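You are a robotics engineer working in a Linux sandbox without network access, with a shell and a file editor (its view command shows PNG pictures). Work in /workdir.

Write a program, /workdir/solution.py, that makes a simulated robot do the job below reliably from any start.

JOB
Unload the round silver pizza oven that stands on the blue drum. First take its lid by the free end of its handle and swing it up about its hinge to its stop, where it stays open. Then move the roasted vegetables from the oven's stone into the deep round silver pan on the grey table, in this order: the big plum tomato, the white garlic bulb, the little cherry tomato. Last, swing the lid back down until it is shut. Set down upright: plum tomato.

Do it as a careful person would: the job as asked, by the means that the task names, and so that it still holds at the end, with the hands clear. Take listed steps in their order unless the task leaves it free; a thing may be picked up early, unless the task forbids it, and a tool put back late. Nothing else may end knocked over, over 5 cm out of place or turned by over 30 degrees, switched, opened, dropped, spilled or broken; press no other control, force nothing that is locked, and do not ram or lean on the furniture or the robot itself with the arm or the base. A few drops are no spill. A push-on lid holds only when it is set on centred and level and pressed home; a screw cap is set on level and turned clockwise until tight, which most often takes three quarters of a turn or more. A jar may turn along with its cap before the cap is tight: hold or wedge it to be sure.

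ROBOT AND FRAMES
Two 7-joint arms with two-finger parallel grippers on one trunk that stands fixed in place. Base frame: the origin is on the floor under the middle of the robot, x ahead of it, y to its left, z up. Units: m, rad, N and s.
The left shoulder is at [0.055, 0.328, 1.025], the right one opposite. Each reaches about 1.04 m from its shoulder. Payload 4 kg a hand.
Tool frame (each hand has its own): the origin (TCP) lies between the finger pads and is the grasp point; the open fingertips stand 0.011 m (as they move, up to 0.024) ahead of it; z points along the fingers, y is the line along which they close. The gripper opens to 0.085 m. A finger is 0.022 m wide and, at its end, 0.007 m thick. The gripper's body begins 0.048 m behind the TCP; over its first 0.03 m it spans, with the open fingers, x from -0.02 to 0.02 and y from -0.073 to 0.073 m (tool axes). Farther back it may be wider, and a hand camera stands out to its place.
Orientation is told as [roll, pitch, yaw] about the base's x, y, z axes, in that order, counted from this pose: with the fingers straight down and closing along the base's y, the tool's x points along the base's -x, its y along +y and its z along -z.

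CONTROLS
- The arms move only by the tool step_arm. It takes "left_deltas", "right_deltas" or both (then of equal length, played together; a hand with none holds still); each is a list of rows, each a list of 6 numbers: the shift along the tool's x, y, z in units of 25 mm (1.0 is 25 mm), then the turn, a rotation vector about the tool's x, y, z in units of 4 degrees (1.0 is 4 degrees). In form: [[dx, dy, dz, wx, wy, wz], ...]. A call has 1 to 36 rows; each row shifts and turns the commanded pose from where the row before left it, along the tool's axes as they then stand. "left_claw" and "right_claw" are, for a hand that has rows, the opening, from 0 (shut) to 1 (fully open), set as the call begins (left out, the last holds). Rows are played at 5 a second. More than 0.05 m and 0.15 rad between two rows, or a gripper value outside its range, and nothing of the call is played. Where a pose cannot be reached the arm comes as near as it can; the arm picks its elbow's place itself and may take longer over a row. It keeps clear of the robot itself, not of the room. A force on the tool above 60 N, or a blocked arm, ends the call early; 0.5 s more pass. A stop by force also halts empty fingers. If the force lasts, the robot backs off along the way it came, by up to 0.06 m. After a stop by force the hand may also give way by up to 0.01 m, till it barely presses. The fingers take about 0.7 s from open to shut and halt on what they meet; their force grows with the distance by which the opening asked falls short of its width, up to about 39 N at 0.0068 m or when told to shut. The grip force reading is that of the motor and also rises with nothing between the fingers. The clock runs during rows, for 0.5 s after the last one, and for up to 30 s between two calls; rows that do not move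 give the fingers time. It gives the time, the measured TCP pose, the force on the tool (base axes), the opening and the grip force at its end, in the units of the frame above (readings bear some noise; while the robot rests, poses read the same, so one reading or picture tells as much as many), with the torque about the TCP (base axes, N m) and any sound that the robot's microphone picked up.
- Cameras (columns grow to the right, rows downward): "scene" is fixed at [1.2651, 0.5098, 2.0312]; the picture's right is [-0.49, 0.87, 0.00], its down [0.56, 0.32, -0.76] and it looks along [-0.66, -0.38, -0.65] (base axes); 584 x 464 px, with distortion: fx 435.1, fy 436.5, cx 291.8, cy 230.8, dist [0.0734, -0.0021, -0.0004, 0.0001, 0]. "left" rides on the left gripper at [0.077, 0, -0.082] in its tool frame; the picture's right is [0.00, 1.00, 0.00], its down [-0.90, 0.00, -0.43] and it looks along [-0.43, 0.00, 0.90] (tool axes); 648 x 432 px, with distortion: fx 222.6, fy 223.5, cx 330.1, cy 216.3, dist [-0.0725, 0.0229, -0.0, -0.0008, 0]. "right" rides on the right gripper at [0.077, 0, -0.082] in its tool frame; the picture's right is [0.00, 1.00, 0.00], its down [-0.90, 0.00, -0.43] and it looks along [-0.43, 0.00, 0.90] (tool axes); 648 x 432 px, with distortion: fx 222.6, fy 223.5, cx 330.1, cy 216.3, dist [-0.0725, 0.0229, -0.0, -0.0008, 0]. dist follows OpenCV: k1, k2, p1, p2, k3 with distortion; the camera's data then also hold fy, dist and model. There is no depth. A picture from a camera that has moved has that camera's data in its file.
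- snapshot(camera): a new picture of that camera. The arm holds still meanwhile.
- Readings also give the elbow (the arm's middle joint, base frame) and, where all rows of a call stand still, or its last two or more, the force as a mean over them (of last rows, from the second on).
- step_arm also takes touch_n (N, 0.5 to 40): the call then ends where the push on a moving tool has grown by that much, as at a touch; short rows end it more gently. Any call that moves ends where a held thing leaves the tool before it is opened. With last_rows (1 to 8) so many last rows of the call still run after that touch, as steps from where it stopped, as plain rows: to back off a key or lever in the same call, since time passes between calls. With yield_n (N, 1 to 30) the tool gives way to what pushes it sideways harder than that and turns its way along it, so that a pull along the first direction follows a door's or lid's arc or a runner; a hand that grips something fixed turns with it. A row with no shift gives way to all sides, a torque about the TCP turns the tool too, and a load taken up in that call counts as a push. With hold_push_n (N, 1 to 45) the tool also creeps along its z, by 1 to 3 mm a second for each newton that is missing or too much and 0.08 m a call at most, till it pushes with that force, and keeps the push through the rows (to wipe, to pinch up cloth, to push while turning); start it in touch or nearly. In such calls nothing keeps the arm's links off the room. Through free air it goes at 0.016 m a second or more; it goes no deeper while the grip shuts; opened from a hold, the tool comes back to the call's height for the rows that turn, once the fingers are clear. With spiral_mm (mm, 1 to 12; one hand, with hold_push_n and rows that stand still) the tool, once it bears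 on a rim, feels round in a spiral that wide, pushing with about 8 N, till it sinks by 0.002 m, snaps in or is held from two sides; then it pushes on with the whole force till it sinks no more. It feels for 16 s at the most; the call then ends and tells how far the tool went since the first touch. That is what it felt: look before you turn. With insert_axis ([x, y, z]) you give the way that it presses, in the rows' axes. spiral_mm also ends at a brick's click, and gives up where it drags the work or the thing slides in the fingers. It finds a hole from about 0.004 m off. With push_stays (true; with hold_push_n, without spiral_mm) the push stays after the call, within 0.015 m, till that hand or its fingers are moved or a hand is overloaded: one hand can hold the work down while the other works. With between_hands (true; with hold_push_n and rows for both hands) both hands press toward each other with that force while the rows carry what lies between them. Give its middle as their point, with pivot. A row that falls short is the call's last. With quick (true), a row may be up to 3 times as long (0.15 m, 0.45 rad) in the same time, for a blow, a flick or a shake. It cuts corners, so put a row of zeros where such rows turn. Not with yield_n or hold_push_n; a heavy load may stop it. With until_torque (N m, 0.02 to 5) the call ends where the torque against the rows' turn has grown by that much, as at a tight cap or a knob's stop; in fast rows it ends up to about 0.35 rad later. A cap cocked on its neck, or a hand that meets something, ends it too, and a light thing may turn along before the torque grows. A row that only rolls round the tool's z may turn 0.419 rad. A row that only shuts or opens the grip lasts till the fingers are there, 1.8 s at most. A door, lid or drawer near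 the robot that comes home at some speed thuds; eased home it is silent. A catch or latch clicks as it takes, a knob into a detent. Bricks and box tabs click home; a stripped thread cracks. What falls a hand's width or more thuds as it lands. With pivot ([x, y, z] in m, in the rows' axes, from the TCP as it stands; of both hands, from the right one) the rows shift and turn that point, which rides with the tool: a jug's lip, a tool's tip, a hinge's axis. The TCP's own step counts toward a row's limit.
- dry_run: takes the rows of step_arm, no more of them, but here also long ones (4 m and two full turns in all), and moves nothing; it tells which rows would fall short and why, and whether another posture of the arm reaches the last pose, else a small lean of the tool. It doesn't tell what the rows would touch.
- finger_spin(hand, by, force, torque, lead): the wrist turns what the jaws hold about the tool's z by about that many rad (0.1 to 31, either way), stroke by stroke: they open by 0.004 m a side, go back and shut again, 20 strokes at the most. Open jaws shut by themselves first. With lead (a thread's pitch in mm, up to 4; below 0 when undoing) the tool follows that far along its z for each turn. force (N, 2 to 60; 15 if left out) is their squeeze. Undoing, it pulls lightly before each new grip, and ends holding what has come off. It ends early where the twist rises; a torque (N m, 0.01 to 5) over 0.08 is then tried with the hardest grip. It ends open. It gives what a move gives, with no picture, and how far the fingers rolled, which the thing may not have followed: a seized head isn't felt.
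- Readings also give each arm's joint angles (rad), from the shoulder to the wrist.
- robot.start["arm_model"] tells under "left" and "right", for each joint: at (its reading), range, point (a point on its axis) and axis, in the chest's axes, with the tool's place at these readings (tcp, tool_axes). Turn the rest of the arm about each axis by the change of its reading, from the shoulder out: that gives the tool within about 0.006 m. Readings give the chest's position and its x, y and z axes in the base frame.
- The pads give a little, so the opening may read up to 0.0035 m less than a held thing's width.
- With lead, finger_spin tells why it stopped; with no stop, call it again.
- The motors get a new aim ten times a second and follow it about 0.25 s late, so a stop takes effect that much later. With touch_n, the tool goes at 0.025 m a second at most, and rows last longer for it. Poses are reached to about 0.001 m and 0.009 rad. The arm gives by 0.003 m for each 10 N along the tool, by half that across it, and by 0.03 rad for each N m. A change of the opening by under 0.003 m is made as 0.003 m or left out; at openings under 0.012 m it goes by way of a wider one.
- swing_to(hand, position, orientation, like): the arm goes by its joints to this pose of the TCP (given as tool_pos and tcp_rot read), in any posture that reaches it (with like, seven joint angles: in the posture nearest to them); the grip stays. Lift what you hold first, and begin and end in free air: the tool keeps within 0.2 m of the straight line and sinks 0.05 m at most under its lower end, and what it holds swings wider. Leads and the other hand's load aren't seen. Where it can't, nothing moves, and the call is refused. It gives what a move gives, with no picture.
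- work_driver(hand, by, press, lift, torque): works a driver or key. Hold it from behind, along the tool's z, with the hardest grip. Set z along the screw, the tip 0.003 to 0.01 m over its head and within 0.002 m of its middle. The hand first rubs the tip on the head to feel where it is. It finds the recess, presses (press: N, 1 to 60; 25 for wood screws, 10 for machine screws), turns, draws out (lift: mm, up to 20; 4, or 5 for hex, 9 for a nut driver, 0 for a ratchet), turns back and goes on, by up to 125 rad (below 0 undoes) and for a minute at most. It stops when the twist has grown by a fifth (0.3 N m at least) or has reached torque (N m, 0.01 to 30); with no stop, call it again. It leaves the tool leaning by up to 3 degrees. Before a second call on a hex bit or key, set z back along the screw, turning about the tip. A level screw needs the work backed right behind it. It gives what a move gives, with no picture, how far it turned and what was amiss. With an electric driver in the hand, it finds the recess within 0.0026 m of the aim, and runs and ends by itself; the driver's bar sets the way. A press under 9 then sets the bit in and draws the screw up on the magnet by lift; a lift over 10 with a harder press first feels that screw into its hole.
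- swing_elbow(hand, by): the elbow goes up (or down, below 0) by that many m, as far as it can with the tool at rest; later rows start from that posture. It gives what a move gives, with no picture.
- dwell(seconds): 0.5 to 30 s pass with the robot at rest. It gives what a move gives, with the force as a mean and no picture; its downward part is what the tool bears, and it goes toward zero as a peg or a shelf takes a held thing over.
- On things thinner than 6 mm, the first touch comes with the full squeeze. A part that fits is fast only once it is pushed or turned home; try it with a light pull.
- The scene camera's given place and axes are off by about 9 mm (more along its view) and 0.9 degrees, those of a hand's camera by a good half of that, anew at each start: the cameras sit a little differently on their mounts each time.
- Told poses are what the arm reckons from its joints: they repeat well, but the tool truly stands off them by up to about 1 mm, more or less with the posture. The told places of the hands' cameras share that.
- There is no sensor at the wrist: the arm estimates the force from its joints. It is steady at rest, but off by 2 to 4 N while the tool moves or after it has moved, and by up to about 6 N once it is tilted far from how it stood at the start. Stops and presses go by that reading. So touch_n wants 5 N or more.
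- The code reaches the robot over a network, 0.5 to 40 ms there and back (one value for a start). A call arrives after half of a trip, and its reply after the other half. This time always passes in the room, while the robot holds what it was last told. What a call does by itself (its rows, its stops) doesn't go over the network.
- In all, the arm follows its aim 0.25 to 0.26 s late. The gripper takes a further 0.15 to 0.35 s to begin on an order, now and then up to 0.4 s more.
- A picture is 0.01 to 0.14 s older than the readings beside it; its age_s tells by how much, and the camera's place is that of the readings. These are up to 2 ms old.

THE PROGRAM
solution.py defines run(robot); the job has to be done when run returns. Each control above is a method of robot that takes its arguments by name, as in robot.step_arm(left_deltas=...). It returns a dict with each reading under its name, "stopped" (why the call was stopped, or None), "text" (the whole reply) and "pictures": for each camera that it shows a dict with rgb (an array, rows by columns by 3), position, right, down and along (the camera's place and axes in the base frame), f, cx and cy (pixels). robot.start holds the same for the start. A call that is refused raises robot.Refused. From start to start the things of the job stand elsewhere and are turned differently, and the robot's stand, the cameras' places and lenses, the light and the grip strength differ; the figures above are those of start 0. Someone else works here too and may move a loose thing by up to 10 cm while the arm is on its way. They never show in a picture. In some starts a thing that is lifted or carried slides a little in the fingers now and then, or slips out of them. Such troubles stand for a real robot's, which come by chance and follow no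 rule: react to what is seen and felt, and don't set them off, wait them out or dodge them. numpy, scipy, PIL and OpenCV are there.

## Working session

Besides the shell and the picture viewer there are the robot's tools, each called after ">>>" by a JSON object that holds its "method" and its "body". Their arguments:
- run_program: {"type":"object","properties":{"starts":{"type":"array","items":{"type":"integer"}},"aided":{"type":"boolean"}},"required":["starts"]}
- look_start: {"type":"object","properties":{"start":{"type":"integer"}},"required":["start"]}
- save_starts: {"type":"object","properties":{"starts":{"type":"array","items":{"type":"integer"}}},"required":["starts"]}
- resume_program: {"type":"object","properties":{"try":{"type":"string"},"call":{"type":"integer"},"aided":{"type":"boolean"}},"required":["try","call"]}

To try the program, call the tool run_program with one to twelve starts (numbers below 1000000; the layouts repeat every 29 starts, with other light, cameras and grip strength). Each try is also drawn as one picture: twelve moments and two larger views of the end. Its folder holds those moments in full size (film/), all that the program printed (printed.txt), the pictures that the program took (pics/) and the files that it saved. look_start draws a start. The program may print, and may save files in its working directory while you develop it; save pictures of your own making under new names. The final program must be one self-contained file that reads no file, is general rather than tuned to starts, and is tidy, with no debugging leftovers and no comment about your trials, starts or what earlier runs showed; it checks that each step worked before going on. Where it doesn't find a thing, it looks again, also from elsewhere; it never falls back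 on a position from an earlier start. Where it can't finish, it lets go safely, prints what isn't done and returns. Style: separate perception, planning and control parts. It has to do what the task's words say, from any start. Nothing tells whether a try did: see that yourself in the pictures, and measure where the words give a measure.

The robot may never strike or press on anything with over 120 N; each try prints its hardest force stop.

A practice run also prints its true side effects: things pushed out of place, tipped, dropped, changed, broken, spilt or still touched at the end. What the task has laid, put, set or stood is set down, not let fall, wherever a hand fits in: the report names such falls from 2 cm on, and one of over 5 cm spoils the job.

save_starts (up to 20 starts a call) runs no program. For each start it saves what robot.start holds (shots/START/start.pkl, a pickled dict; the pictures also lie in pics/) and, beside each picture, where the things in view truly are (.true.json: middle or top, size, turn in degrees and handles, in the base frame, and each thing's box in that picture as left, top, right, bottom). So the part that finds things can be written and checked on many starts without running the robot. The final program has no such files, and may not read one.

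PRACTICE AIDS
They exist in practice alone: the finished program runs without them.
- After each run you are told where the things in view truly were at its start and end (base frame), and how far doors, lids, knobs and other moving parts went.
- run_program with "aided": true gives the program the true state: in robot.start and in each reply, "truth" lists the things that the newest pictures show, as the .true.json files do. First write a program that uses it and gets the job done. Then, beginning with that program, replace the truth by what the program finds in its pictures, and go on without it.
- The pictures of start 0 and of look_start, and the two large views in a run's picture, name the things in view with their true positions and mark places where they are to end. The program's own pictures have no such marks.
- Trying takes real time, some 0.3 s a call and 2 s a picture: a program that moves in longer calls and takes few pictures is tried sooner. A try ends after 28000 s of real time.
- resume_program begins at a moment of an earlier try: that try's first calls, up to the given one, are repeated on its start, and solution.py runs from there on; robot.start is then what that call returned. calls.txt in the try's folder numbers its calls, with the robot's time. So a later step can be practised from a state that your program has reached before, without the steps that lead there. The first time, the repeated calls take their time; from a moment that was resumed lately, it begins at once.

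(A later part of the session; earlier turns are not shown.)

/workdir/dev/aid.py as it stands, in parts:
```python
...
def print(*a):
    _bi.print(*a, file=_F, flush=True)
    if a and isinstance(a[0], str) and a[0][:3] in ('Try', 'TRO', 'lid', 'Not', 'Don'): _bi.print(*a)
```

```bash
cd /workdir; cat dev/aid.py dev/aid_truth.py dev/tt.py dev/t.py dev/build.sh; cat runs/019_start32/log.txt | cut -c1-220 | head -150
```

```text
# ---------------- development only: truth in place of perception, and logging ----------------
import pickle as _pk, time as _tm
np.set_printoptions(precision=3, suppress=True, linewidth=200)
_T = {}; _LOG = []; _N = [0]
_call = Rig.call
def _logged(self, control, **a):
    _N[0] += 1; _j0 = self.joints(a['hand']) if control == 'swing_to' else 0
    try: r = _call(self, control, **a)
    except Trouble as t: print('TROUBLE refused', _N[0], control, _j0, np.array(a.get('like', 0)), t); raise
    R = self.reading
    _T.update({t['name']: t for t in R.get('truth') or []})
    if control == 'snapshot':
        cam = a['camera']
        d = {k: v for k, v in R.items() if k not in ('pictures', 'arm_model')}
        d['picture'] = {k: v for k, v in R['pictures'][cam].items() if k != 'rgb'}; d['camera'] = cam; d['mount'] = self.mounts.get(cam)
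        import sys; f = sys._getframe(); names = []
        while f: names.append(f.f_code.co_name); f = f.f_back
        d['stack'] = names; d['n'] = _N[0]; _LOG.append(d); _pk.dump(_LOG, open('views.pkl', 'wb'))
        print(_N[0], 'snap', cam, names[3:6])
    else:
        h = a.get('hand') or next((k.split('_')[0] for k in a if k.endswith('_deltas')), None)
        if control == 'swing_to': print(_N[0], 'swing', h, 'dev', round(float(np.abs(self.joints(h) - a['like']).max()), 3), 't', R['time'], r or '', *(['from', _j0, 'like', np.array(a['like']), 'got', self.joints(h), 'elbow', np.linalg.norm(np.diff(self.arms[h].centres(np.array([self.joints(h), a['like']]), 0.08), axis=0), axis=-1).max().round(3)] if np.abs(self.joints(h) - a['like']).max() > 0.1 else []))
        elif h: print(_N[0], control, h, len(a[h + '_deltas']), a.get(h + '_claw', ''), 'p', self.pose(h)[0], 'lag', ((self.aims[h][0] - self.pose(h)[0]) * 1000).round(1), 'F', self.force(h), 'gap', self.gap(h), R[h + '_grasp_force'], 'lift %.1f' % self.arms[h].lift(self.joints(h)[None])[0], 't', R['time'], (r or '')[:70], R.get('sound', R.get('sounds', '')))
    return r
Rig.call = _logged
_begin = Job.begin
def _b(self, design, purpose, sole=True):
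    t = _tm.process_time(); p = _begin(self, design, purpose, sole); print('PLAN', p.joints, purpose, p.side, round(p.cost, 2), round(p.ease, 2), 'z', p.poses[0][1][:, 2], f'{_tm.process_time() - t:.1f}s'); return p
Job.begin = _b
_init = Job.__init__
def _i(self, robot):
    _init(self, robot); _T.update({t['name']: t for t in robot.start.get('truth') or []})
Job.__init__ = _i
def _true_oven():
    l = _T['pizza oven lid']; yaw = np.arctan2(l['axis'][1], l['axis'][0]) + np.pi / 2
    yaw = np.radians(127) + np.round((yaw - np.radians(127)) / (np.pi / 4)) * np.pi / 4
    c = np.array(l['pivot']) + 0.269 * heading(yaw); return Oven(c[0], c[1], yaw)
def _veg(kind):
    t = _T[kind.name]; c = np.array(t['centre'])
    if kind is GARLIC: c[2] -= 0.0255 - kind.waist
    return Vegetable(kind, c)

import builtins as _bi
_F = open('log.txt', 'w')
def print(*a):
    _bi.print(*a, file=_F, flush=True)
    if a and isinstance(a[0], str) and a[0][:3] in ('Try', 'TRO', 'lid', 'Not', 'Don'): _bi.print(*a)
def find_shut_oven(views, guess): return _true_oven()
def refine_oven(views, view, oven, angle): return _true_oven()
def find_lid_angle(views, oven): return np.radians(_T['pizza oven lid']['now'])
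def find_pan(view, guess, reach): return level(_T['deep pizza pan']['centre'], PAN_RIM_HEIGHT)
def find_vegetables(view, world, kinds):
    now = [t['name'] for t in _LOG[-1]['truth']]
    print('   seen', [(k.name, _T[k.name]['centre']) for k in VEGETABLES if k.name in now], _T.get('deep pizza pan', {}).get('centre'))
    return {k: _veg(k) for k in kinds if k.name in now}
def find_held(view, kind, pose, offset): return _veg(kind)
import pickle,glob,json,time,sys,numpy as np
from sol import *
np.set_printoptions(precision=3,suppress=True,linewidth=200)
def starts(): return sorted(int(p.split('/')[-1]) for p in glob.glob('/workdir/shots/*'))
def st(s): return pickle.load(open(f'/workdir/shots/{s}/start.pkl','rb'))
def truth(s):
    T={}
    for c in ('left','right','scene'):
        T.update({x['name']:x for x in json.load(open(f'/workdir/shots/{s}/pics/000_{c}.true.json'))['things']})
    return T
def oven_of(l):
    yaw=np.arctan2(l['axis'][1],l['axis'][0])+np.pi/2; yaw=np.radians(127)+np.round((yaw-np.radians(127))/(np.pi/4))*np.pi/4
    c=np.array(l['pivot'])+0.269*heading(yaw); return Oven(c[0],c[1],yaw)
def true_oven(s): return oven_of(truth(s)['pizza oven lid'])
def wrap(a): return (a+np.pi)%(2*np.pi)-np.pi
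def pic(base):
    from PIL import Image
    d=json.load(open(base+'.json')); d['rgb']=np.array(Image.open(base+'.png').convert('RGB')); return d
def draw(v,curves,k=1.0,box=None,text=''):
    from PIL import Image,ImageDraw
    rgb=v.rgb.copy(); rgb[v.hidden>0]=rgb[v.hidden>0]*np.array([1,.6,1])+np.array([0,0,0])
    box=box or (0,0,*v.size); x0,y0,x1,y1=[int(b) for b in box]
    im=Image.fromarray(rgb).crop((x0,y0,x1,y1)).resize((int((x1-x0)*k),int((y1-y0)*k)),Image.BICUBIC); d=ImageDraw.Draw(im)
    for P,col in curves:
        P=np.asarray(P).reshape(-1,3); P=P[v.depth(P)>.02]
        for u,w in (v.project(P)-[x0,y0]+.5)*k: d.rectangle([u-.7,w-.7,u+.7,w+.7],fill=col)
    d.text((3,3),text,fill='yellow'); return im
from cam import sheet

def run_views(run):
    """(record, view) for each snapshot of a run."""
    L=pickle.load(open(f'/workdir/runs/{run}/views.pkl','rb')); F=[f for f in sorted(glob.glob(f'/workdir/runs/{run}/pics/*.png')) if '/000_' not in f]
    assert len(L)==len(F),(run,len(L),len(F))
    from PIL import Image
    for d,f in zip(L,F):
        p=dict(d['picture']); p['rgb']=np.array(Image.open(f).convert('RGB')); c=d['camera']
        v=View(p,d.get(c+'_finger_gap')); d['file']=f; d['T']={t['name']:t for t in d.get('truth') or []}
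        yield d,(v.on_hand(d['mount']) if c!='scene' else v)
from tt import *
ims=[]
for d,v in run_views(sys.argv[1]):
    ims.append(draw(v,[],0.6,text=f"{d['n']} {d['stack'][3]} {d['stack'][4]}"))
sheet(ims,5)
cd /workdir; cat dev/p1_model.py dev/p2_percep.py $(ls dev/p3_plan.py dev/p4_ctrl.py 2>/dev/null) > dev/sol.py
1 step_arm right 5  p [ 0.497 -0.372  1.189] lag [-0.1  0.2  0.6] F [-0.3  1.6  0.6] gap 0.0852 0.0 lift 43.9 t 6.9  
2 swing right dev 0.023 t 9.7 
3 swing right dev 0.039 t 12.4 
4 swing right dev 0.044 t 15.2 
5 swing right dev 0.006 t 17.8 
PLAN [-0.07   0.444  0.446  1.017 -1.116  1.234 -0.036] to have a look right 1.28 1.0 z [ 0.698  0.501 -0.512] 0.6s
6 snap right ['look_at', 'locate_oven', 'open_oven']
7 step_arm left 5  p [0.492 0.45  1.187] lag [-0.4  0.1 -0.4] F [-0.2  1.8 -0.3] gap 0.0852 0.1 lift 38.1 t 22.9  
8 swing left dev 0.092 t 26.1 
9 swing left dev 0.037 t 28.6 
10 swing left dev 0.025 t 31.1 
11 swing right dev 0.046 t 34.3 
12 swing right dev 0.007 t 37.5 
13 swing right dev 0.043 t 40.6 
14 swing right dev 0.028 t 43.0 
15 step_arm right 3 0.7764705882352941 p [ 0.845 -0.223  1.052] lag [-348.1 -148.1  137.3] F [ 0.1 -2.1  0. ] gap 0.0665 0.0 lift 15.2 t 44.6  
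PLAN [-0.494  0.93  -0.981  1.587 -0.383 -0.426 -0.649] to swing the lid right 6.38 0.24 z [ 0.917  0.274 -0.291] 5.7s
16 snap right ['work_handle', 'swing_lid', 'open_oven']
17 step_arm right 1  p [ 0.846 -0.224  1.052] lag [-0.6  0.1 -0.2] F [ 0.2 -1.8 -0.2] gap 0.066 0.0 lift 15.0 t 45.4  
18 step_arm right 17  p [ 0.922 -0.205  1.04 ] lag [  0.5   4.9 -12.5] F [ 0.2 -1.7 -0.8] gap 0.0665 0.0 lift 7.1 t 49.3  
Trying the lid again: the right hand stayed 0.013 m short of its goal (out of reach)
19 snap left ['swing_lid', 'open_oven', 'attempt']
20 snap right ['swing_lid', 'open_oven', 'attempt']
21 step_arm right 5  p [ 0.892 -0.251  1.064] lag [-1.1 -3.9 13.1] F [ 1.2 -1.3 -0.6] gap 0.0665 0.1 lift 10.7 t 54.1  
22 swing right dev 0.051 t 55.2 
PLAN [-0.447  0.872 -0.915  1.557 -0.535 -0.375 -0.56 ] to swing the lid right 6.58 0.45 z [ 0.908  0.252 -0.334] 3.1s
23 snap right ['work_handle', 'swing_lid', 'open_oven']
24 step_arm right 1  p [ 0.846 -0.223  1.057] lag [-0.2  1.2 -1.2] F [ 1.4 -2.4 -0.3] gap 0.0665 0.1 lift 14.0 t 56.0  
25 step_arm right 18  p [ 0.923 -0.199  1.025] lag [ 0.1 -1.6  2.1] F [-0.3 -2.4 -0.2] gap 0.0665 0.0 lift 6.4 t 60.2  
26 step_arm right 3 0.0 p [ 0.923 -0.199  1.027] lag [-0.3 -1.2  0.6] F [ 1.1 -2.9  2.5] gap 0.0264 39.1 lift 6.4 t 62.3  
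28 step_arm right 4  p [ 0.924 -0.201  1.083] lag [-0.1 -0.9  5.2] F [ 1.6 -3.1 -9.8] gap 0.0264 38.4 lift 6.7 t 64.7  
29 step_arm right 4  p [ 0.921 -0.197  1.146] lag [-0.2 -0.6  3.2] F [ 1.2 -3.3 -9.6] gap 0.0264 39.1 lift 7.2 t 66.0  
30 step_arm right 4  p [ 0.915 -0.189  1.205] lag [-0.1 -0.   3.9] F [ 1.2 -5.4 -8.9] gap 0.0264 38.5 lift 7.8 t 67.4  
31 step_arm right 4  p [ 0.904 -0.175  1.266] lag [ 0.2 -0.5  1.8] F [ 0.1 -6.6 -6.3] gap 0.0264 38.8 lift 8.5 t 68.8  
32 step_arm right 4  p [ 0.891 -0.158  1.323] lag [-0.  -0.2  1.4] F [ 2.  -5.8 -5.8] gap 0.0264 38.7 lift 9.2 t 70.2  
33 step_arm right 4  p [ 0.873 -0.135  1.378] lag [ 0.5 -0.8  0.2] F [ 1.9 -6.2 -5. ] gap 0.0264 39.0 lift 9.9 t 71.5  
34 step_arm right 4  p [ 0.853 -0.108  1.429] lag [ 0.6 -0.9  0.1] F [ 0.5 -6.2 -4.1] gap 0.0264 38.4 lift 10.5 t 72.8  
35 step_arm right 4  p [ 0.83  -0.076  1.477] lag [ 1.  -1.7 -0.2] F [ 1.9 -6.7 -4.7] gap 0.0264 38.6 lift 11.2 t 74.2  
36 step_arm right 4  p [ 0.803 -0.041  1.522] lag [ 1.6 -2.7 -1.5] F [ 0.3 -5.6  0.9] gap 0.0264 38.6 lift 11.9 t 75.5  
37 step_arm right 3  p [ 0.786 -0.017  1.546] lag [ 2.6 -4.5 -2.7] F [ 1.8 -2.3  5.6] gap 0.0264 38.4 lift 12.2 t 76.7  
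38 step_arm right 2  p [ 0.783 -0.014  1.549] lag [ 2.6 -4.5 -2.6] F [-0.6 -2.4  3.5] gap 0.0264 39.1 lift 12.3 t 77.6  
39 step_arm right 2  p [ 0.781 -0.01   1.552] lag [ 2.8 -4.8 -2.9] F [-1.4 -4.   2.6] gap 0.0264 38.9 lift 12.3 t 78.5  
40 step_arm right 2  p [ 0.78  -0.009  1.554] lag [ 1.1 -2.9 -0.9] F [ 0.4 -4.   4.4] gap 0.0264 38.9 lift 12.3 t 79.5  
41 step_arm right 2  p [ 0.778 -0.007  1.556] lag [ 0.6 -1.8 -0.1] F [-2.8 -8.   0.8] gap 0.0264 38.3 lift 12.3 t 80.4  
42 step_arm right 2  p [ 0.777 -0.005  1.558] lag [-0.7 -1.4  1. ] F [ 0.7 -6.   2.1] gap 0.0264 38.6 lift 12.3 t 81.3  
43 step_arm right 2  p [ 0.777 -0.004  1.558] lag [-3.2  1.7  3.8] F [  0.5 -10.2  -1.7] gap 0.0264 38.9 lift 12.2 t 82.3  
44 step_arm right 2  p [ 0.777 -0.004  1.558] lag [-5.8  4.8  6.8] F [ -0.6 -14.7  -7.2] gap 0.0264 39.2 lift 12.2 t 83.2  
45 step_arm right 2  p [ 0.777 -0.004  1.558] lag [-8.8  7.5  9.7] F [  2.9 -16.6  -6.4] gap 0.0264 38.5 lift 12.2 t 84.1  
46 step_arm right 2  p [ 0.777 -0.004  1.558] lag [-11.5  10.4  12.8] F [  3.5 -20.4  -9.9] gap 0.0264 38.4 lift 12.2 t 85.1  
47 step_arm right 5  p [ 0.777 -0.004  1.558] lag [-0.1 -0.1  0.1] F [-1.5 -9.4  0.3] gap 0.0264 38.6 lift 12.1 t 86.6  
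48 step_arm right 3 0.7764705882352941 p [ 0.777 -0.004  1.558] lag [-0.4 -0.3 -0.1] F [ 0.4 -3.4 -0.1] gap 0.066 0.2 lift 12.1 t 88.8  
49 step_arm right 5  p [ 0.7   -0.029  1.53 ] lag [ 1.4 -2.1  2. ] F [ 0.1 -2.6  0.7] gap 0.066 0.0 lift 20.3 t 90.3  
50 snap right ['swing_lid', 'open_oven', 'attempt']
51 swing right dev 0.018 t 92.8 
52 swing right dev 0.055 t 94.9 
53 swing right dev 0.037 t 97.0 
54 swing right dev 0.031 t 98.4 
55 step_arm right 3 1.0 p [ 0.65  -0.253  1.204] lag [ 50.9 221.8 327.8] F [-0.5  0.  -0.8] gap 0.0852 0.0 lift 25.3 t 100.2  
PLAN [ 0.173  0.252 -0.183  1.302  0.488  1.025 -0.132] to have a look right 0.06 1.0 z [ 0.629 -0.16  -0.761] 0.5s
56 snap right ['look_at', 'locate_pan', 'deliver']
57 swing right dev 0.046 t 103.7 
PLAN [ 0.217  0.291 -0.207  1.268 -0.288  0.673 -0.093] to have a look right 0.03 1.0 z [ 0.64   0.513 -0.572] 0.5s
58 snap right ['look_at', 'locate', 'deliver']
   seen [('plum tomato', [0.804, 0.023, 1.068]), ('garlic bulb', [0.726, 0.161, 1.07]), ('cherry tomato', [0.741, 0.057, 1.058])] [0.897, -0.252, 0.92]
59 swing right dev 0.024 t 108.3 
60 swing right dev 0.194 t 111.2  from [ 0.112  0.466 -0.417  1.203 -0.614  0.368  0.192] like [-0.094  0.431 -0.585  1.133 -1.126  0.039  1.012] got [-0.126  0.442 -0.644  1.136 -0.932  0.019  0.846] elbow 0.007
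61 swing right dev 0.053 t 114.1 
62 swing right dev 0.019 t 116.9 
63 step_arm right 3 0.9294117647058823 p [0.743 0.004 1.128] lag [-41.5 -35.8 404.3] F [ 0.9 -0.2 -0.9] gap 0.0792 0.0 lift 12.4 t 118.3  
PLAN [ 0.092  0.733 -0.955  1.118 -1.986 -0.916  2.304] to the plum tomato right 1.76 0.24 z [ 0.705  0.208 -0.678] 3.0s
64 snap right ['pick_up', 'deliver', 'attempt']
   seen [('plum tomato', [0.804, 0.023, 1.068]), ('garlic bulb', [0.726, 0.161, 1.07]), ('cherry tomato', [0.741, 0.057, 1.058])] [0.897, -0.252, 0.92]
65 step_arm right 3  p [0.77  0.014 1.1  ] lag [ 0.5 -0.5  0.4] F [ 0.6 -1.1 -0.8] gap 0.0792 0.1 lift 9.6 t 119.5  
66 step_arm right 9  p [0.803 0.022 1.069] lag [-0.7  0.6  0.5] F [-0.5 -0.8 -0.1] gap 0.0792 0.0 lift 6.8 t 122.0  
67 snap right ['pick_up', 'deliver', 'attempt']
   seen [('plum tomato', [0.804, 0.023, 1.068]), ('garlic bulb', [0.726, 0.161, 1.07]), ('cherry tomato', [0.741, 0.057, 1.058])] [0.897, -0.252, 0.92]
68 step_arm right 3 0.4823529411764706 p [0.803 0.022 1.07 ] lag [-0.7  0.7 -0.1] F [-0.3 -0.8  0.4] gap 0.0427 6.4 lift 6.8 t 123.8  
70 step_arm right 5  p [0.802 0.023 1.139] lag [ 0.1 -0.5  0.2] F [ 1.4 -1.7 -1.5] gap 0.0427 7.1 lift 6.5 t 126.3  
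71 step_arm right 10  p [ 0.811 -0.226  1.141] lag [ 1.4 -0.7 -1.5] F [-1.2  0.9 -0.8] gap 0.0427 6.1 lift 7.9 t 128.9  
72 snap right ['inspect', 'set_down', 'deliver']
   seen [('plum tomato', [0.813, -0.227, 1.139])] [0.897, -0.252, 0.92]
73 step_arm right 13  p [ 0.877 -0.23   0.96 ] lag [-0.6  1.5  0.2] F [-0.7  0.5 -0.6] gap 0.0427 6.7 lift 5.8 t 132.4  
74 snap right ['inspect', 'set_down', 'deliver']
   seen [('plum tomato', [0.879, -0.23, 0.958])] [0.897, -0.252, 0.92]
75 step_arm right 7  p [ 0.876 -0.23   0.935] lag [ 0.3 -0.3 -0.5] F [0.3 0.1 0.4] gap 0.0427 6.3 lift 5.6 t 134.4  
76 step_arm right 3 0.9294117647058823 p [ 0.877 -0.23   0.936] lag [-0.2 -0.1 -0.9] F [ 0.2 -0.1 -0.1] gap 0.0797 0.0 lift 5.6 t 136.2  
77 step_arm right 6  p [ 0.814 -0.224  0.993] lag [ 0.3  1.1 -0.1] F [ 0.9 -0.1 -0.4] gap 0.0797 0.1 lift 10.4 t 137.9  
78 snap right ['set_down', 'deliver', 'attempt']
   seen [('plum tomato', [0.879, -0.231, 0.933])] [0.897, -0.252, 0.92]
79 swing right dev 0.03 t 144.7 
80 swing right dev 0.037 t 147.6 
81 swing right dev 0.006 t 150.2 
82 step_arm right 3 1.0 p [0.675 0.106 1.118] lag [ 139.8 -328.9 -125.1] F [ 1.2 -2.2  0. ] gap 0.0852 0.1 lift 18.2 t 152.6  
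PLAN [-0.045  0.798 -1.184  1.311 -2.041 -0.599  2.675] to the garlic bulb right 2.99 0.25 z [ 0.554  0.586 -0.591] 5.4s
83 snap right ['pick_up', 'deliver', 'attempt']
   seen [('garlic bulb', [0.726, 0.161, 1.07]), ('cherry tomato', [0.741, 0.057, 1.058])] [0.897, -0.252, 0.92]
84 step_arm right 4  p [0.696 0.13  1.095] lag [ 0.8 -0.5  0.2] F [ 1.2 -2.4 -0.3] gap 0.0852 0.0 lift 13.8 t 153.9  
85 step_arm right 10  p [0.722 0.155 1.068] lag [0.  0.9 0.1] F [ 1.4 -2.2  0.7] gap 0.0852 0.0 lift 9.7 t 156.5  
86 snap right ['pick_up', 'deliver', 'attempt']
   seen [('garlic bulb', [0.726, 0.161, 1.07]), ('cherry tomato', [0.741, 0.057, 1.058])] [0.897, -0.252, 0.92]
87 step_arm right 3 0.5411764705882353 p [0.722 0.155 1.069] lag [ 0.   1.2 -0.1] F [ 1.1 -2.3  0.8] gap 0.0559 37.0 lift 9.7 t 158.8  
89 step_arm right 5  p [0.722 0.156 1.139] lag [-0.7  0.1 -0.2] F [ 0.  -1.8 -1.6] gap 0.0557 37.2 lift 9.3 t 161.3  
90 step_arm right 19  p [ 0.943 -0.345  1.136] lag [-1.7 -2.1  2.5] F [ 0.  -0.5 -0.4] gap 0.0557 37.1 lift 3.0 t 165.7  
91 snap right ['inspect', 'set_down', 'deliver']
   seen [('plum tomato', [0.879, -0.231, 0.933]), ('garlic bulb', [0.95, -0.347, 1.138])] [0.897, -0.252, 0.92]
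92 step_arm right 10  p [ 0.898 -0.345  0.956] lag [0.5 0.5 1.1] F [ 0.4 -1.  -1.2] gap 0.0557 36.8 lift 5.6 t 168.6  
93 snap right ['inspect', 'set_down', 'deliver']
   seen [('plum tomato', [0.879, -0.231, 0.933]), ('garlic bulb', [0.905, -0.346, 0.958])] [0.897, -0.252, 0.92]
94 step_arm right 6  p [ 0.898 -0.345  0.933] lag [-0.1 -0.1 -0.5] F [1.7 0.  0.6] gap 0.0557 36.5 lift 5.4 t 170.4  
95 step_arm right 3 1.0 p [ 0.898 -0.345  0.933] lag [-0.1  0.1 -0.5] F [ 1.8 -0.1  1.1] gap 0.0852 0.0 lift 5.4 t 172.1  
96 step_arm right 6  p [ 0.829 -0.333  0.983] lag [0.8 0.  0.3] F [ 1.2  0.7 -1. ] gap 0.0852 0.1 lift 10.4 t 173.9  
97 snap right ['set_down', 'deliver', 'attempt']
   seen [('plum tomato', [0.879, -0.231, 0.933]), ('garlic bulb', [0.905, -0.347, 0.935])] [0.897, -0.252, 0.92]
98 swing right dev 0.036 t 178.3 
99 swing right dev 0.008 t 181.7 
100 step_arm right 3 0.7058823529411764 p [0.687 0.025 1.135] lag [ 143.5 -358.2 -151.5] F [ 0.3 -1.  -1.4] gap 0.0605 0.0 lift 16.8 t 183.2  
PLAN [-0.03   0.789 -1.28   1.126 -2.021 -1.06   2.574] to the cherry tomato right 1.2 0.47 z [ 0.569  0.337 -0.75 ] 3.0s
101 snap right ['pick_up', 'deliver', 'attempt']
   seen [('plum tomato', [0.879, -0.231, 0.933]), ('garlic bulb', [0.905, -0.347, 0.935]), ('cherry tomato', [0.741, 0.057, 1.058])] [0.897, -0.252, 0.92]
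102 step_arm right 4  p [0.71  0.039 1.107] lag [ 0.1 -0.2 -0.9] F [-0.4 -0.5 -0.4] gap 0.0605 0.1 lift 13.7 t 184.6  
103 step_arm right 10  p [0.735 0.053 1.071] lag [0.1 0.3 0.5] F [ 0.  -0.6  0.3] gap 0.0605 0.0 lift 10.4 t 187.2  
104 snap right ['pick_up', 'deliver', 'attempt']
   seen [('cherry tomato', [0.741, 0.057, 1.058])] [0.897, -0.252, 0.92]
105 step_arm right 3 0.3117647058823529 p [0.735 0.053 1.071] lag [0.  0.3 0.4] F [ 0.1 -0.7  0.5] gap 0.0281 4.0 lift 10.4 t 189.0  
107 step_arm right 5  p [0.736 0.054 1.142] lag [-0.2 -0.5  0.1] F [ 1.   0.4 -0.9] gap 0.0281 3.9 lift 9.6 t 191.7  
108 step_arm right 13  p [ 0.815 -0.304  1.141] lag [-0.2 -0.1  0.8] F [ 0.4 -0.4  0.4] gap 0.0281 3.4 lift 11.7 t 194.8  
109 snap right ['inspect', 'set_down', 'deliver']
   seen [('plum tomato', [0.879, -0.231, 0.933]), ('garlic bulb', [0.905, -0.347, 0.935]), ('cherry tomato', [0.821, -0.305, 1.127])] [0.897, -0.252, 0.92]
110 step_arm right 15  p [ 0.817 -0.304  0.962] lag [-0.7  1.2 -0.5] F [-1.  -0.3 -0.1] gap 0.0281 3.7 lift 7.4 t 198.8  
111 snap right ['inspect', 'set_down', 'deliver']
   seen [('plum tomato', [0.879, -0.231, 0.933]), ('garlic bulb', [0.905, -0.347, 0.935]), ('cherry tomato', [0.822, -0.306, 0.948])] [0.897, -0.252, 0.92]
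112 step_arm right 7  p [ 0.817 -0.303  0.937] lag [ 0.1 -0.4 -0.6] F [-0.5 -0.4  0.9] gap 0.0281 3.7 lift 7.3 t 200.8  
113 step_arm right 3 0.7058823529411764 p [ 0.817 -0.303  0.937] lag [ 0.1 -0.4 -0.6] F [-0.6 -0.5  0.7] gap 0.0605 0.1 lift 7.3 t 202.5  
114 step_arm right 6  p [ 0.769 -0.272  1.001] lag [ 0.1 -0.8 -0.4] F [-0.5  0.1  0.2] gap 0.0605 0.0 lift 10.9 t 204.2  
115 snap right ['set_down', 'deliver', 'attempt']
   seen [('plum tomato', [0.879, -0.231, 0.933]), ('garlic bulb', [0.905, -0.347, 0.935]), ('cherry tomato', [0.822, -0.307, 0.923])] [0.897, -0.252, 0.92]
116 swing right dev 0.009 t 206.8 
117 step_arm right 3 1.0 p [ 0.764 -0.213  1.085] lag [  4.7 -59.5 -84. ] F [ 0.8 -1.4 -1.1] gap 0.0852 0.1 lift 14.3 t 208.6  
PLAN [-0.145  0.729 -0.968  1.271 -1.792 -1.097  2.07 ] to have a look right 0.02 1.0 z [ 0.688 -0.187 -0.701] 0.5s
118 snap right ['look_at', 'check_pan', 'attempt']
   seen [('plum tomato', [0.879, -0.231, 0.933]), ('garlic bulb', [0.905, -0.347, 0.935]), ('cherry tomato', [0.822, -0.307, 0.923])] [0.897, -0.252, 0.92]
119 swing right dev 0.042 t 214.8 
120 swing right dev 0.005 t 217.6 
121 step_arm right 3 0.7764705882352941 p [ 0.696 -0.032  1.549] lag [  72.8 -240.6 -547.8] F [ 1.  -3.8  0.3] gap 0.0665 0.0 lift 20.3 t 219.1  
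PLAN [ 0.402  0.231 -0.17   1.095 -2.019 -0.262  1.3  ] to swing the lid right 1.63 0.41 z [0.941 0.317 0.119] 3.6s
122 snap right ['work_handle', 'swing_lid', 'attempt']
123 step_arm right 1  p [ 0.696 -0.033  1.549] lag [ 0.4  0.7 -0.2] F [ 1.7 -3.3 -0.7] gap 0.0665 0.1 lift 20.4 t 219.9  
124 step_arm right 18  p [ 0.778 -0.005  1.559] lag [-1.5 -0.3  0. ] F [ 0.1 -2.4  1. ] gap 0.0665 0.0 lift 12.3 t 224.0  
125 step_arm right 3 0.0 p [ 0.777 -0.006  1.558] lag [-1.4  0.1  0.5] F [ 0.8 -3.3  1.1] gap 0.0264 38.8 lift 12.3 t 225.8  
127 step_arm right 4  p [ 0.806 -0.043  1.52 ] lag [-1.  -0.3  0.2] F [-2.1 -2.2  0.9] gap 0.0264 38.6 lift 12.0 t 228.3  
```

```bash
cd /workdir; ls runs/019_start32; grep -n "^ *18\b" runs/019_start32/calls.txt | cut -c1-600; sed -n 15,22p runs/019_start32/calls.txt | cut -c1-400; grep -n "dev 0\.[1-9]\|dev [1-9]\|TROUBLE\|Try" runs/019_start4/log.txt runs/019_start32/log.txt | cut -c1-330
```

```text
calls.txt
film
film.png
log.txt
pics
printed.txt
solution.py
views.pkl
18:18 49.3 s step_arm
15 44.6 s step_arm
16 44.6 s snapshot
17 45.4 s step_arm
18 49.3 s step_arm
19 49.4 s snapshot
20 49.4 s snapshot
21 54.1 s step_arm
22 55.2 s swing_to
runs/019_start4/log.txt:11:TROUBLE refused 10 swing_to [ 0.571  0.22   0.272  1.517  1.421  1.354 -1.648] [ 0.597  0.38  -0.074  1.534  2.196  1.227 -1.246] the robot refused swing_to: it found no way there; nothing moved
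runs/019_start4/log.txt:12:TROUBLE refused 11 swing_to [ 0.571  0.22   0.272  1.517  1.421  1.354 -1.648] [ 1.194  0.309 -0.145  1.911  2.14   1.438 -0.842] the robot refused swing_to: it found no way there; nothing moved
runs/019_start4/log.txt:127:106 swing right dev 0.158 t 192.2  from [ 0.642  0.215  0.108  1.012 -0.173  0.986  0.264] like [ 0.135 -0.017 -0.397  0.799  0.147  0.849  0.316] got [ 0.293 -0.019 -0.243  0.798  0.15   0.853  0.312] elbow 0.001
runs/019_start32/log.txt:21:Trying the lid again: the right hand stayed 0.013 m short of its goal (out of reach)
runs/019_start32/log.txt:66:60 swing right dev 0.194 t 111.2  from [ 0.112  0.466 -0.417  1.203 -0.614  0.368  0.192] like [-0.094  0.431 -0.585  1.133 -1.126  0.039  1.012] got [-0.126  0.442 -0.644  1.136 -0.932  0.019  0.846] elbow 0.007
```

```bash
cd /workdir; cat runs/019_start4/log.txt | grep -v "swing .* dev 0.0" | cut -c1-190 | sed -n 1,140p
```

```text
PLAN [-1.737  0.262 -2.235  1.266 -0.019  1.467 -2.68 ] to have a look left 0.56 1.0 z [ 0.378 -0.432 -0.819] 0.5s
2 snap left ['look_at', 'locate_oven', 'open_oven']
6 step_arm right 5  p [ 0.407 -0.502  1.15 ] lag [0.5 0.3 0.3] F [-0.5 -0.9 -1.2] gap 0.0851 0.0 lift 70.1 t 24.1  
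TROUBLE refused 10 swing_to [ 0.571  0.22   0.272  1.517  1.421  1.354 -1.648] [ 0.597  0.38  -0.074  1.534  2.196  1.227 -1.246] the robot refused swing_to: it found no way there; nothing m
TROUBLE refused 11 swing_to [ 0.571  0.22   0.272  1.517  1.421  1.354 -1.648] [ 1.194  0.309 -0.145  1.911  2.14   1.438 -0.842] the robot refused swing_to: it found no way there; nothing m
15 step_arm right 3 0.7764705882352941 p [0.44  0.135 1.033] lag [ -32.5 -636.7  117.1] F [-2.4 -0.1 -1.7] gap 0.0659 0.0 lift 23.4 t 46.7  
PLAN [ 1.411  0.732  0.036  1.963  1.864  1.332 -0.845] to swing the lid right 0.76 0.85 z [ 0.982  0.176 -0.069] 11.5s
16 snap right ['work_handle', 'swing_lid', 'open_oven']
17 step_arm right 1  p [0.439 0.134 1.033] lag [0.5 0.1 0.1] F [-1.9  0.7 -1.6] gap 0.0664 0.1 lift 23.5 t 47.5  
18 step_arm right 18  p [0.524 0.149 1.027] lag [-1.2  0.5  0.4] F [-3.   1.7 -2.4] gap 0.0659 0.0 lift 17.2 t 51.6  
19 step_arm right 3 0.0 p [0.524 0.15  1.027] lag [-0.8 -0.1 -0.3] F [-2.6  2.4  1.1] gap 0.0264 23.6 lift 17.2 t 53.4  
21 step_arm right 4  p [0.523 0.15  1.087] lag [-0.6  0.4  1.3] F [-0.9  3.8 -9.3] gap 0.0264 24.1 lift 18.4 t 55.8  
22 step_arm right 4  p [0.526 0.147 1.149] lag [-0.6  0.3  0.4] F [-3.8  2.1 -8.5] gap 0.0264 24.3 lift 19.8 t 57.1  
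23 step_arm right 4  p [0.532 0.138 1.21 ] lag [-0.2  0.4 -0.2] F [-2.8  4.3 -9.3] gap 0.0264 24.0 lift 21.3 t 58.5  
24 step_arm right 4  p [0.542 0.124 1.269] lag [-0.2  0.7 -0.7] F [-2.8  4.3 -7.3] gap 0.0264 24.2 lift 22.5 t 59.8  
25 step_arm right 4  p [0.555 0.106 1.326] lag [-0.   1.  -1.3] F [-2.8  3.2 -7.6] gap 0.0264 24.2 lift 23.5 t 61.2  
26 step_arm right 4  p [0.572 0.084 1.379] lag [ 0.6  0.8 -0.2] F [-1.2  5.2 -7.4] gap 0.0264 23.5 lift 24.3 t 62.6  
27 step_arm right 4  p [0.592 0.056 1.432] lag [ 0.4  1.7 -1.9] F [-1.6  3.5 -3.8] gap 0.0264 23.5 lift 24.4 t 64.0  
28 step_arm right 4  p [0.615 0.025 1.479] lag [ 0.6  1.8 -1.5] F [-1.4  5.5 -3.6] gap 0.0264 24.0 lift 24.0 t 65.3  
29 step_arm right 4  p [ 0.642 -0.012  1.524] lag [-0.3  4.2 -3.4] F [ 2.5  5.  -1.1] gap 0.0264 23.9 lift 23.1 t 66.7  
30 step_arm right 3  p [ 0.659 -0.035  1.549] lag [-0.7  5.3 -4.2] F [5.6 2.1 0.6] gap 0.0269 23.9 lift 22.3 t 67.8  
31 step_arm right 2  p [ 0.662 -0.039  1.552] lag [-1.   5.8 -4.8] F [4.9 1.5 2.4] gap 0.0269 23.8 lift 22.1 t 68.8  
32 step_arm right 2  p [ 0.664 -0.042  1.555] lag [-0.7  5.6 -4.4] F [5.3 4.5 2.1] gap 0.0269 24.5 lift 22.0 t 69.7  
33 step_arm right 2  p [ 0.665 -0.044  1.557] lag [ 0.1  5.1 -3.6] F [ 3.   2.3 -1.6] gap 0.0269 23.7 lift 21.9 t 70.7  
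34 step_arm right 2  p [ 0.667 -0.046  1.56 ] lag [ 0.6  4.2 -2.7] F [-0.2  2.8 -1.4] gap 0.0269 24.1 lift 21.7 t 71.6  
35 step_arm right 2  p [ 0.668 -0.048  1.56 ] lag [ 2.2  2.  -0.8] F [-4.3  3.5 -5.2] gap 0.0269 23.8 lift 21.6 t 72.5  
36 step_arm right 2  p [ 0.668 -0.048  1.56 ] lag [ 4.5 -1.3  2.2] F [-10.3   5.8 -12.1] gap 0.0269 23.6 lift 21.5 t 73.5  
37 step_arm right 2  p [ 0.668 -0.048  1.56 ] lag [0. 0. 0.] F [ 0.   7.8 -5.3] gap 0.0269 23.3 lift 21.5 t 74.5  
38 step_arm right 3 0.7764705882352941 p [ 0.668 -0.048  1.56 ] lag [0. 0. 0.] F [-0.7 -0.8 -2.1] gap 0.0664 0.1 lift 21.4 t 76.6  
39 step_arm right 5  p [ 0.593 -0.082  1.578] lag [-1.2  3.8  1.7] F [-1.7  0.  -1.8] gap 0.0664 0.0 lift 31.9 t 78.3  
40 snap right ['swing_lid', 'open_oven', 'attempt']
43 step_arm right 3 1.0 p [0.506 0.114 1.28 ] lag [  85.6 -192.   300. ] F [-0.7 -1.  -1.5] gap 0.0851 0.0 lift 22.8 t 85.2  
PLAN [ 0.453  0.374 -0.417  0.896  0.01   1.226  0.58 ] to have a look right 0.04 1.0 z [ 0.335  0.538 -0.773] 0.5s
44 snap right ['look_at', 'locate_pan', 'deliver']
PLAN [ 0.41   0.307 -0.204  0.89   0.376  1.673  0.656] to have a look right 0.03 1.0 z [ 0.38  -0.114 -0.918] 0.5s
46 snap right ['look_at', 'locate', 'deliver']
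   seen [('plum tomato', [0.485, -0.236, 1.068]), ('garlic bulb', [0.654, -0.056, 1.07]), ('cherry tomato', [0.747, -0.239, 1.058])] [0.512, 0.217, 0.92]
48 step_arm right 3 0.9294117647058823 p [ 0.454 -0.248  1.149] lag [137.  170.4 431.3] F [-0.9 -1.3 -1.8] gap 0.0792 0.0 lift 55.3 t 95.7  
PLAN [ 0.199 -0.065  0.069  1.667 -0.102  1.163  0.282] to the plum tomato right 0.23 1.0 z [ 0.352  0.144 -0.925] 3.1s
49 snap right ['pick_up', 'deliver', 'attempt']
   seen [('plum tomato', [0.485, -0.236, 1.068])] [0.512, 0.217, 0.92]
50 step_arm right 3  p [ 0.468 -0.243  1.114] lag [ 0.3 -0.1 -1.7] F [ 1.7  1.1 -2.3] gap 0.0792 0.1 lift 51.7 t 97.7  
51 step_arm right 10  p [ 0.485 -0.236  1.069] lag [-1.1  0.1  0.9] F [-0.2 -0.2 -2.2] gap 0.0792 0.1 lift 46.9 t 101.0  
52 snap right ['pick_up', 'deliver', 'attempt']
   seen [('plum tomato', [0.485, -0.236, 1.068])] [0.512, 0.217, 0.92]
53 step_arm right 3 0.4823529411764706 p [ 0.485 -0.236  1.069] lag [-1.  -0.1  1.4] F [-2.1 -0.7 -0.6] gap 0.0435 5.7 lift 47.0 t 102.8  
55 step_arm right 5  p [ 0.484 -0.236  1.14 ] lag [ 0.5 -0.3 -0.1] F [-0.4 -0.2 -1.4] gap 0.0432 4.8 lift 47.8 t 105.4  
56 step_arm right 15  p [0.512 0.185 1.139] lag [ 0.8 -0.2  1.6] F [ 0.6 -0.8 -1.4] gap 0.0432 5.1 lift 10.9 t 108.9  
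57 snap right ['inspect', 'set_down', 'deliver']
   seen [('plum tomato', [0.512, 0.185, 1.138]), ('garlic bulb', [0.654, -0.056, 1.07])] [0.512, 0.217, 0.92]
58 step_arm right 10  p [0.513 0.188 0.958] lag [0.7 0.2 0.5] F [-0.2  0.9 -1.4] gap 0.0432 4.4 lift 10.8 t 111.9  
59 snap right ['inspect', 'set_down', 'deliver']
   seen [('plum tomato', [0.514, 0.188, 0.958])] [0.512, 0.217, 0.92]
60 step_arm right 7  p [0.514 0.187 0.934] lag [-0.5  0.6 -0.4] F [-0.3 -1.4  0.4] gap 0.0432 4.8 lift 10.7 t 113.9  
61 step_arm right 3 0.9294117647058823 p [0.514 0.187 0.933] lag [-0.4  0.7 -0.1] F [ 0.7  0.4 -1.2] gap 0.0792 0.1 lift 10.7 t 115.7  
62 step_arm right 6  p [0.488 0.167 1.011] lag [ 0.4 -0.5  0.5] F [-0.8 -0.5 -0.4] gap 0.0792 0.0 lift 14.0 t 117.4  
63 snap right ['set_down', 'deliver', 'attempt']
   seen [('plum tomato', [0.514, 0.187, 0.933])] [0.512, 0.217, 0.92]
66 step_arm right 3 1.0 p [ 0.609 -0.094  1.136] lag [-120.9  260.7 -124.4] F [-0.1 -0.1 -0.3] gap 0.0851 0.1 lift 25.2 t 127.0  
PLAN [ 0.246  0.256 -0.028  1.495 -0.368  0.79   0.608] to the garlic bulb right 0.55 0.96 z [ 0.483  0.406 -0.776] 3.0s
67 snap right ['pick_up', 'deliver', 'attempt']
   seen [('plum tomato', [0.514, 0.187, 0.933]), ('garlic bulb', [0.654, -0.056, 1.07]), ('cherry tomato', [0.747, -0.239, 1.058])] [0.512, 0.217, 0.92]
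68 step_arm right 3  p [ 0.629 -0.076  1.105] lag [ 0.1 -0.8 -0.3] F [-0.1 -0.3 -0.8] gap 0.0851 0.0 lift 22.2 t 128.2  
69 step_arm right 10  p [ 0.651 -0.06   1.069] lag [-0.6  1.1  1.2] F [-0.8  0.7 -1.9] gap 0.0851 0.0 lift 18.9 t 130.8  
70 snap right ['pick_up', 'deliver', 'attempt']
   seen [('plum tomato', [0.514, 0.187, 0.933]), ('garlic bulb', [0.654, -0.056, 1.07])] [0.512, 0.217, 0.92]
71 step_arm right 3 0.5411764705882353 p [ 0.651 -0.06   1.069] lag [-0.6  1.2  0.7] F [-1.9  1.  -2.1] gap 0.056 19.5 lift 18.9 t 132.6  
73 step_arm right 5  p [ 0.65  -0.059  1.14 ] lag [ 0.7 -0.3  0.1] F [-1.2 -0.2 -3. ] gap 0.056 19.9 lift 19.4 t 135.2  
74 step_arm right 14  p [0.501 0.312 1.141] lag [-1.7 -0.7 -1.2] F [ 0.7  0.8 -1.6] gap 0.056 18.8 lift 7.2 t 138.5  
75 snap right ['inspect', 'set_down', 'deliver']
   seen [('garlic bulb', [0.506, 0.314, 1.142])] [0.512, 0.217, 0.92]
76 step_arm right 10  p [0.498 0.314 0.959] lag [ 1.5  0.3 -0.1] F [-0.9  0.2 -2.2] gap 0.056 19.2 lift 7.4 t 141.6  
77 snap right ['inspect', 'set_down', 'deliver']
   seen [('plum tomato', [0.514, 0.187, 0.933]), ('garlic bulb', [0.503, 0.317, 0.959])] [0.512, 0.217, 0.92]
78 step_arm right 7  p [0.498 0.315 0.934] lag [-0.2 -0.5 -0.1] F [ 0.9  0.7 -2.2] gap 0.056 18.8 lift 7.2 t 143.6  
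79 step_arm right 3 1.0 p [0.498 0.315 0.934] lag [-0.2 -0.5 -0.1] F [ 0.9  0.8 -1.8] gap 0.0851 0.0 lift 7.1 t 145.3  
80 step_arm right 6  p [0.457 0.279 1.   ] lag [ 0.3  0.4 -0.2] F [ 0.2 -0.7 -0.6] gap 0.0851 0.1 lift 11.7 t 147.1  
81 snap right ['set_down', 'deliver', 'attempt']
   seen [('plum tomato', [0.514, 0.187, 0.933]), ('garlic bulb', [0.503, 0.317, 0.935])] [0.512, 0.217, 0.92]
86 step_arm right 3 0.7058823529411764 p [ 0.698 -0.236  1.145] lag [-240.9  515.6 -145. ] F [-1.1  0.4 -2.2] gap 0.0605 0.1 lift 24.7 t 160.9  
PLAN [ 0.756  0.548  1.031  1.153 -0.512  1.13   0.088] to the cherry tomato right 0.93 0.61 z [ 0.516 -0.037 -0.856] 2.9s
87 snap right ['pick_up', 'deliver', 'attempt']
   seen [('cherry tomato', [0.747, -0.239, 1.058])] [0.512, 0.217, 0.92]
88 step_arm right 3  p [ 0.72  -0.237  1.111] lag [-0.5  0.3  0.1] F [-0.4 -0.3 -1.8] gap 0.0605 0.1 lift 21.1 t 162.1  
89 step_arm right 9  p [ 0.743 -0.239  1.072] lag [0.  0.  0.5] F [-1.   1.7 -1.2] gap 0.0605 0.0 lift 17.6 t 164.4  
90 snap right ['pick_up', 'deliver', 'attempt']
   seen [('cherry tomato', [0.747, -0.239, 1.058])] [0.512, 0.217, 0.92]
91 step_arm right 3 0.3117647058823529 p [ 0.743 -0.239  1.073] lag [ 0.1  0.1 -0. ] F [-1.1  1.5 -1. ] gap 0.0288 3.1 lift 17.6 t 166.3  
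93 step_arm right 5  p [ 0.744 -0.238  1.143] lag [-1.  -0.4 -0.3] F [ 0.5 -0.1 -1.1] gap 0.0288 3.8 lift 16.6 t 168.8  
94 step_arm right 16  p [0.599 0.212 1.14 ] lag [2.1 0.1 2.2] F [ 0.  -0.4 -1.6] gap 0.0288 3.6 lift 7.3 t 172.8  
95 snap right ['inspect', 'set_down', 'deliver']
   seen [('plum tomato', [0.514, 0.187, 0.933]), ('garlic bulb', [0.503, 0.317, 0.935]), ('cherry tomato', [0.603, 0.215, 1.126])] [0.512, 0.217, 0.92]
96 step_arm right 9  p [0.606 0.209 0.962] lag [ 0.2  0.7 -0.3] F [-0.1 -0.2 -2.1] gap 0.0288 3.4 lift 7.8 t 175.5  
97 snap right ['inspect', 'set_down', 'deliver']
   seen [('plum tomato', [0.514, 0.187, 0.933]), ('garlic bulb', [0.503, 0.317, 0.935]), ('cherry tomato', [0.61, 0.212, 0.947])] [0.512, 0.217, 0.92]
98 step_arm right 7  p [0.607 0.209 0.938] lag [-0.5  0.2 -0.1] F [ 0.5 -0.2 -1.9] gap 0.0288 3.5 lift 7.7 t 177.5  
99 step_arm right 3 0.7058823529411764 p [0.607 0.209 0.938] lag [-0.4  0.2 -0.1] F [ 0.6 -0.3 -1.9] gap 0.06 0.0 lift 7.7 t 179.3  
100 step_arm right 6  p [0.572 0.182 1.012] lag [ 0.4 -0.1 -0.9] F [-0.5 -0.8 -2.9] gap 0.06 0.1 lift 12.1 t 181.0  
101 snap right ['set_down', 'deliver', 'attempt']
   seen [('plum tomato', [0.514, 0.187, 0.933]), ('garlic bulb', [0.503, 0.317, 0.935]), ('cherry tomato', [0.611, 0.212, 0.923])] [0.512, 0.217, 0.92]
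103 step_arm right 3 1.0 p [0.472 0.139 1.12 ] lag [ 100.7   43.  -109.5] F [-0.2  0.3 -0.9] gap 0.0848 0.0 lift 21.6 t 184.6  
PLAN [ 1.157  0.443  0.621  1.232 -0.497  1.112  0.205] to have a look right 0.02 1.0 z [ 0.232  0.41  -0.882] 0.5s
104 snap right ['look_at', 'check_pan', 'attempt']
   seen [('plum tomato', [0.514, 0.187, 0.933]), ('garlic bulb', [0.503, 0.317, 0.935]), ('cherry tomato', [0.611, 0.212, 0.923])] [0.512, 0.217, 0.92]
106 swing right dev 0.158 t 192.2  from [ 0.642  0.215  0.108  1.012 -0.173  0.986  0.264] like [ 0.135 -0.017 -0.397  0.799  0.147  0.849  0.316] got [ 0.293 -0.019 -0.243  0.798  0.15   0.
108 step_arm right 3 0.7764705882352941 p [ 0.591 -0.075  1.575] lag [ -18.9  256.6 -564.5] F [-0.3  0.3 -1.4] gap 0.0659 0.1 lift 33.8 t 195.5  
PLAN [ 0.186  0.106 -0.447  0.833  0.371  0.855  0.565] to swing the lid right 0.89 1.0 z [ 0.921  0.344 -0.183] 3.4s
109 snap right ['work_handle', 'swing_lid', 'attempt']
110 step_arm right 1  p [ 0.592 -0.074  1.575] lag [-0.6 -0.4 -0. ] F [-0.1  0.8 -1.8] gap 0.0659 0.0 lift 33.6 t 196.3  
111 step_arm right 17  p [ 0.671 -0.046  1.56 ] lag [-0.5  0.2 -0.5] F [-1.6 -0.5 -2. ] gap 0.0659 0.0 lift 22.0 t 200.3  
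112 step_arm right 3 0.0 p [ 0.671 -0.046  1.559] lag [-0.6  0.   0.3] F [-2.9 -0.5 -1.6] gap 0.0264 23.3 lift 22.0 t 202.2  
114 step_arm right 4  p [ 0.643 -0.009  1.522] lag [-1.3  0.8 -0.6] F [-0.9 -2.9 -2. ] gap 0.0264 24.3 lift 23.5 t 205.4  
115 step_arm right 4  p [0.617 0.027 1.477] lag [-1.1 -0.6  0.7] F [-2.  -0.4 -1.3] gap 0.0264 23.7 lift 23.9 t 206.7  
116 step_arm right 4  p [0.595 0.058 1.431] lag [-2.1 -0.2 -0.5] F [ 1.1  1.  -3.3] gap 0.0264 23.5 lift 23.8 t 208.8  
117 step_arm right 4  p [0.575 0.084 1.38 ] lag [-2.3 -0.2 -0.9] F [ 1.5  0.8 -2.1] gap 0.0264 23.8 lift 23.2 t 210.2  
118 step_arm right 4  p [0.557 0.108 1.325] lag [-2.1 -0.9  0.2] F [-0.3  3.7 -3.5] gap 0.0264 24.0 lift 22.4 t 211.5  
119 step_arm right 4  p [0.544 0.126 1.268] lag [-2.3 -1.  -0.2] F [ 0.   1.9 -0.9] gap 0.0264 23.8 lift 21.3 t 212.9  
120 step_arm right 4  p [0.534 0.139 1.209] lag [-2.5 -1.1  0.3] F [-1.   1.5 -1. ] gap 0.0264 23.8 lift 19.9 t 214.2  
121 step_arm right 4  p [0.528 0.148 1.15 ] lag [-2.5 -0.9 -1.1] F [-0.3  3.5 -2.5] gap 0.0264 23.8 lift 18.6 t 215.6  
122 step_arm right 4  p [0.525 0.151 1.088] lag [-2.3 -0.8  0.3] F [-3.   1.8 -4.4] gap 0.0264 23.5 lift 17.1 t 217.0  
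123 step_arm right 3  p [0.525 0.152 1.052] lag [-2.8 -1.1  0.5] F [-0.1  2.4 -4.2] gap 0.0264 23.5 lift 16.2 t 218.2  
124 step_arm right 2  p [0.525 0.151 1.047] lag [-2.9 -0.9 -0.2] F [-1.6  2.  -3.3] gap 0.0264 24.3 lift 16.1 t 219.1  
125 step_arm right 2  p [0.525 0.151 1.042] lag [-2.8 -0.9 -0.1] F [-1.8  3.3 -4.6] gap 0.0264 23.6 lift 16.1 t 220.1  
126 step_arm right 2  p [0.525 0.151 1.037] lag [-2.7 -0.9  0.3] F [-1.1  4.2 -4.3] gap 0.0264 23.6 lift 15.9 t 221.0  
127 step_arm right 2  p [0.526 0.151 1.032] lag [-2.9 -0.8 -0.3] F [-3.   3.2 -3.7] gap 0.0264 24.3 lift 15.9 t 222.0  
128 step_arm right 2  p [0.526 0.15  1.028] lag [-2.9 -1.  -0.3] F [-2.3  2.  -4.1] gap 0.0264 23.5 lift 15.7 t 222.9  
129 step_arm right 2  p [0.526 0.15  1.027] lag [-2.6 -1.2 -4.8] F [-2.4  2.4 -1.8] gap 0.0264 23.6 lift 15.7 t 223.9  
130 step_arm right 2  p [0.526 0.15  1.027] lag [-2.4 -1.6 -9.8] F [-2.7  3.6  0.6] gap 0.0264 23.5 lift 15.7 t 224.8  
131 step_arm right 2  p [0.526 0.15  1.027] lag [ -2.1  -1.9 -14.6] F [-3.8  2.9  6.3] gap 0.0264 23.9 lift 15.6 t 225.8  
132 step_arm right 2  p [0.526 0.15  1.027] lag [ -1.9  -2.3 -19.6] F [-6.3  0.8 11.5] gap 0.0269 23.6 lift 15.6 t 226.7  
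133 step_arm right 4  p [0.526 0.15  1.027] lag [-0.1  0.  -0.1] F [-7.2 -1.9 -3.6] gap 0.0264 24.1 lift 15.6 t 228.1  
134 step_arm right 3 0.7764705882352941 p [0.526 0.151 1.026] lag [-0.2 -0.4  1.4] F [-1.2  1.5 -2.8] gap 0.0659 0.1 lift 15.5 t 231.4  
135 step_arm right 5  p [0.447 0.138 1.042] lag [-3.   0.  -2.8] F [-1.2  0.3 -1.5] gap 0.0659 0.0 lift 20.8 t 233.0  
136 snap right ['swing_lid', 'attempt', 'run']
Done: the vegetables are in the pan and the lid is shut.
```

```bash
cd /workdir/dev; sh build.sh; cat cam.py | grep -n "def sheet" -A8; python3 t.py 019_start4; python3 -c "
from PIL import Image; print(Image.open('/tmp/m.png').size)"
```

```text
42:def sheet(ims,cols,out='/tmp/m.png'):
43-    w=max(i.width for i in ims); h=max(i.height for i in ims)
44-    W=Image.new('RGB',(w*cols,h*((len(ims)+cols-1)//cols)))
45-    for k,i in enumerate(ims): W.paste(i,((k%cols)*w,(k//cols)*h))
46-    W.save(out)
(1940, 1295)
```

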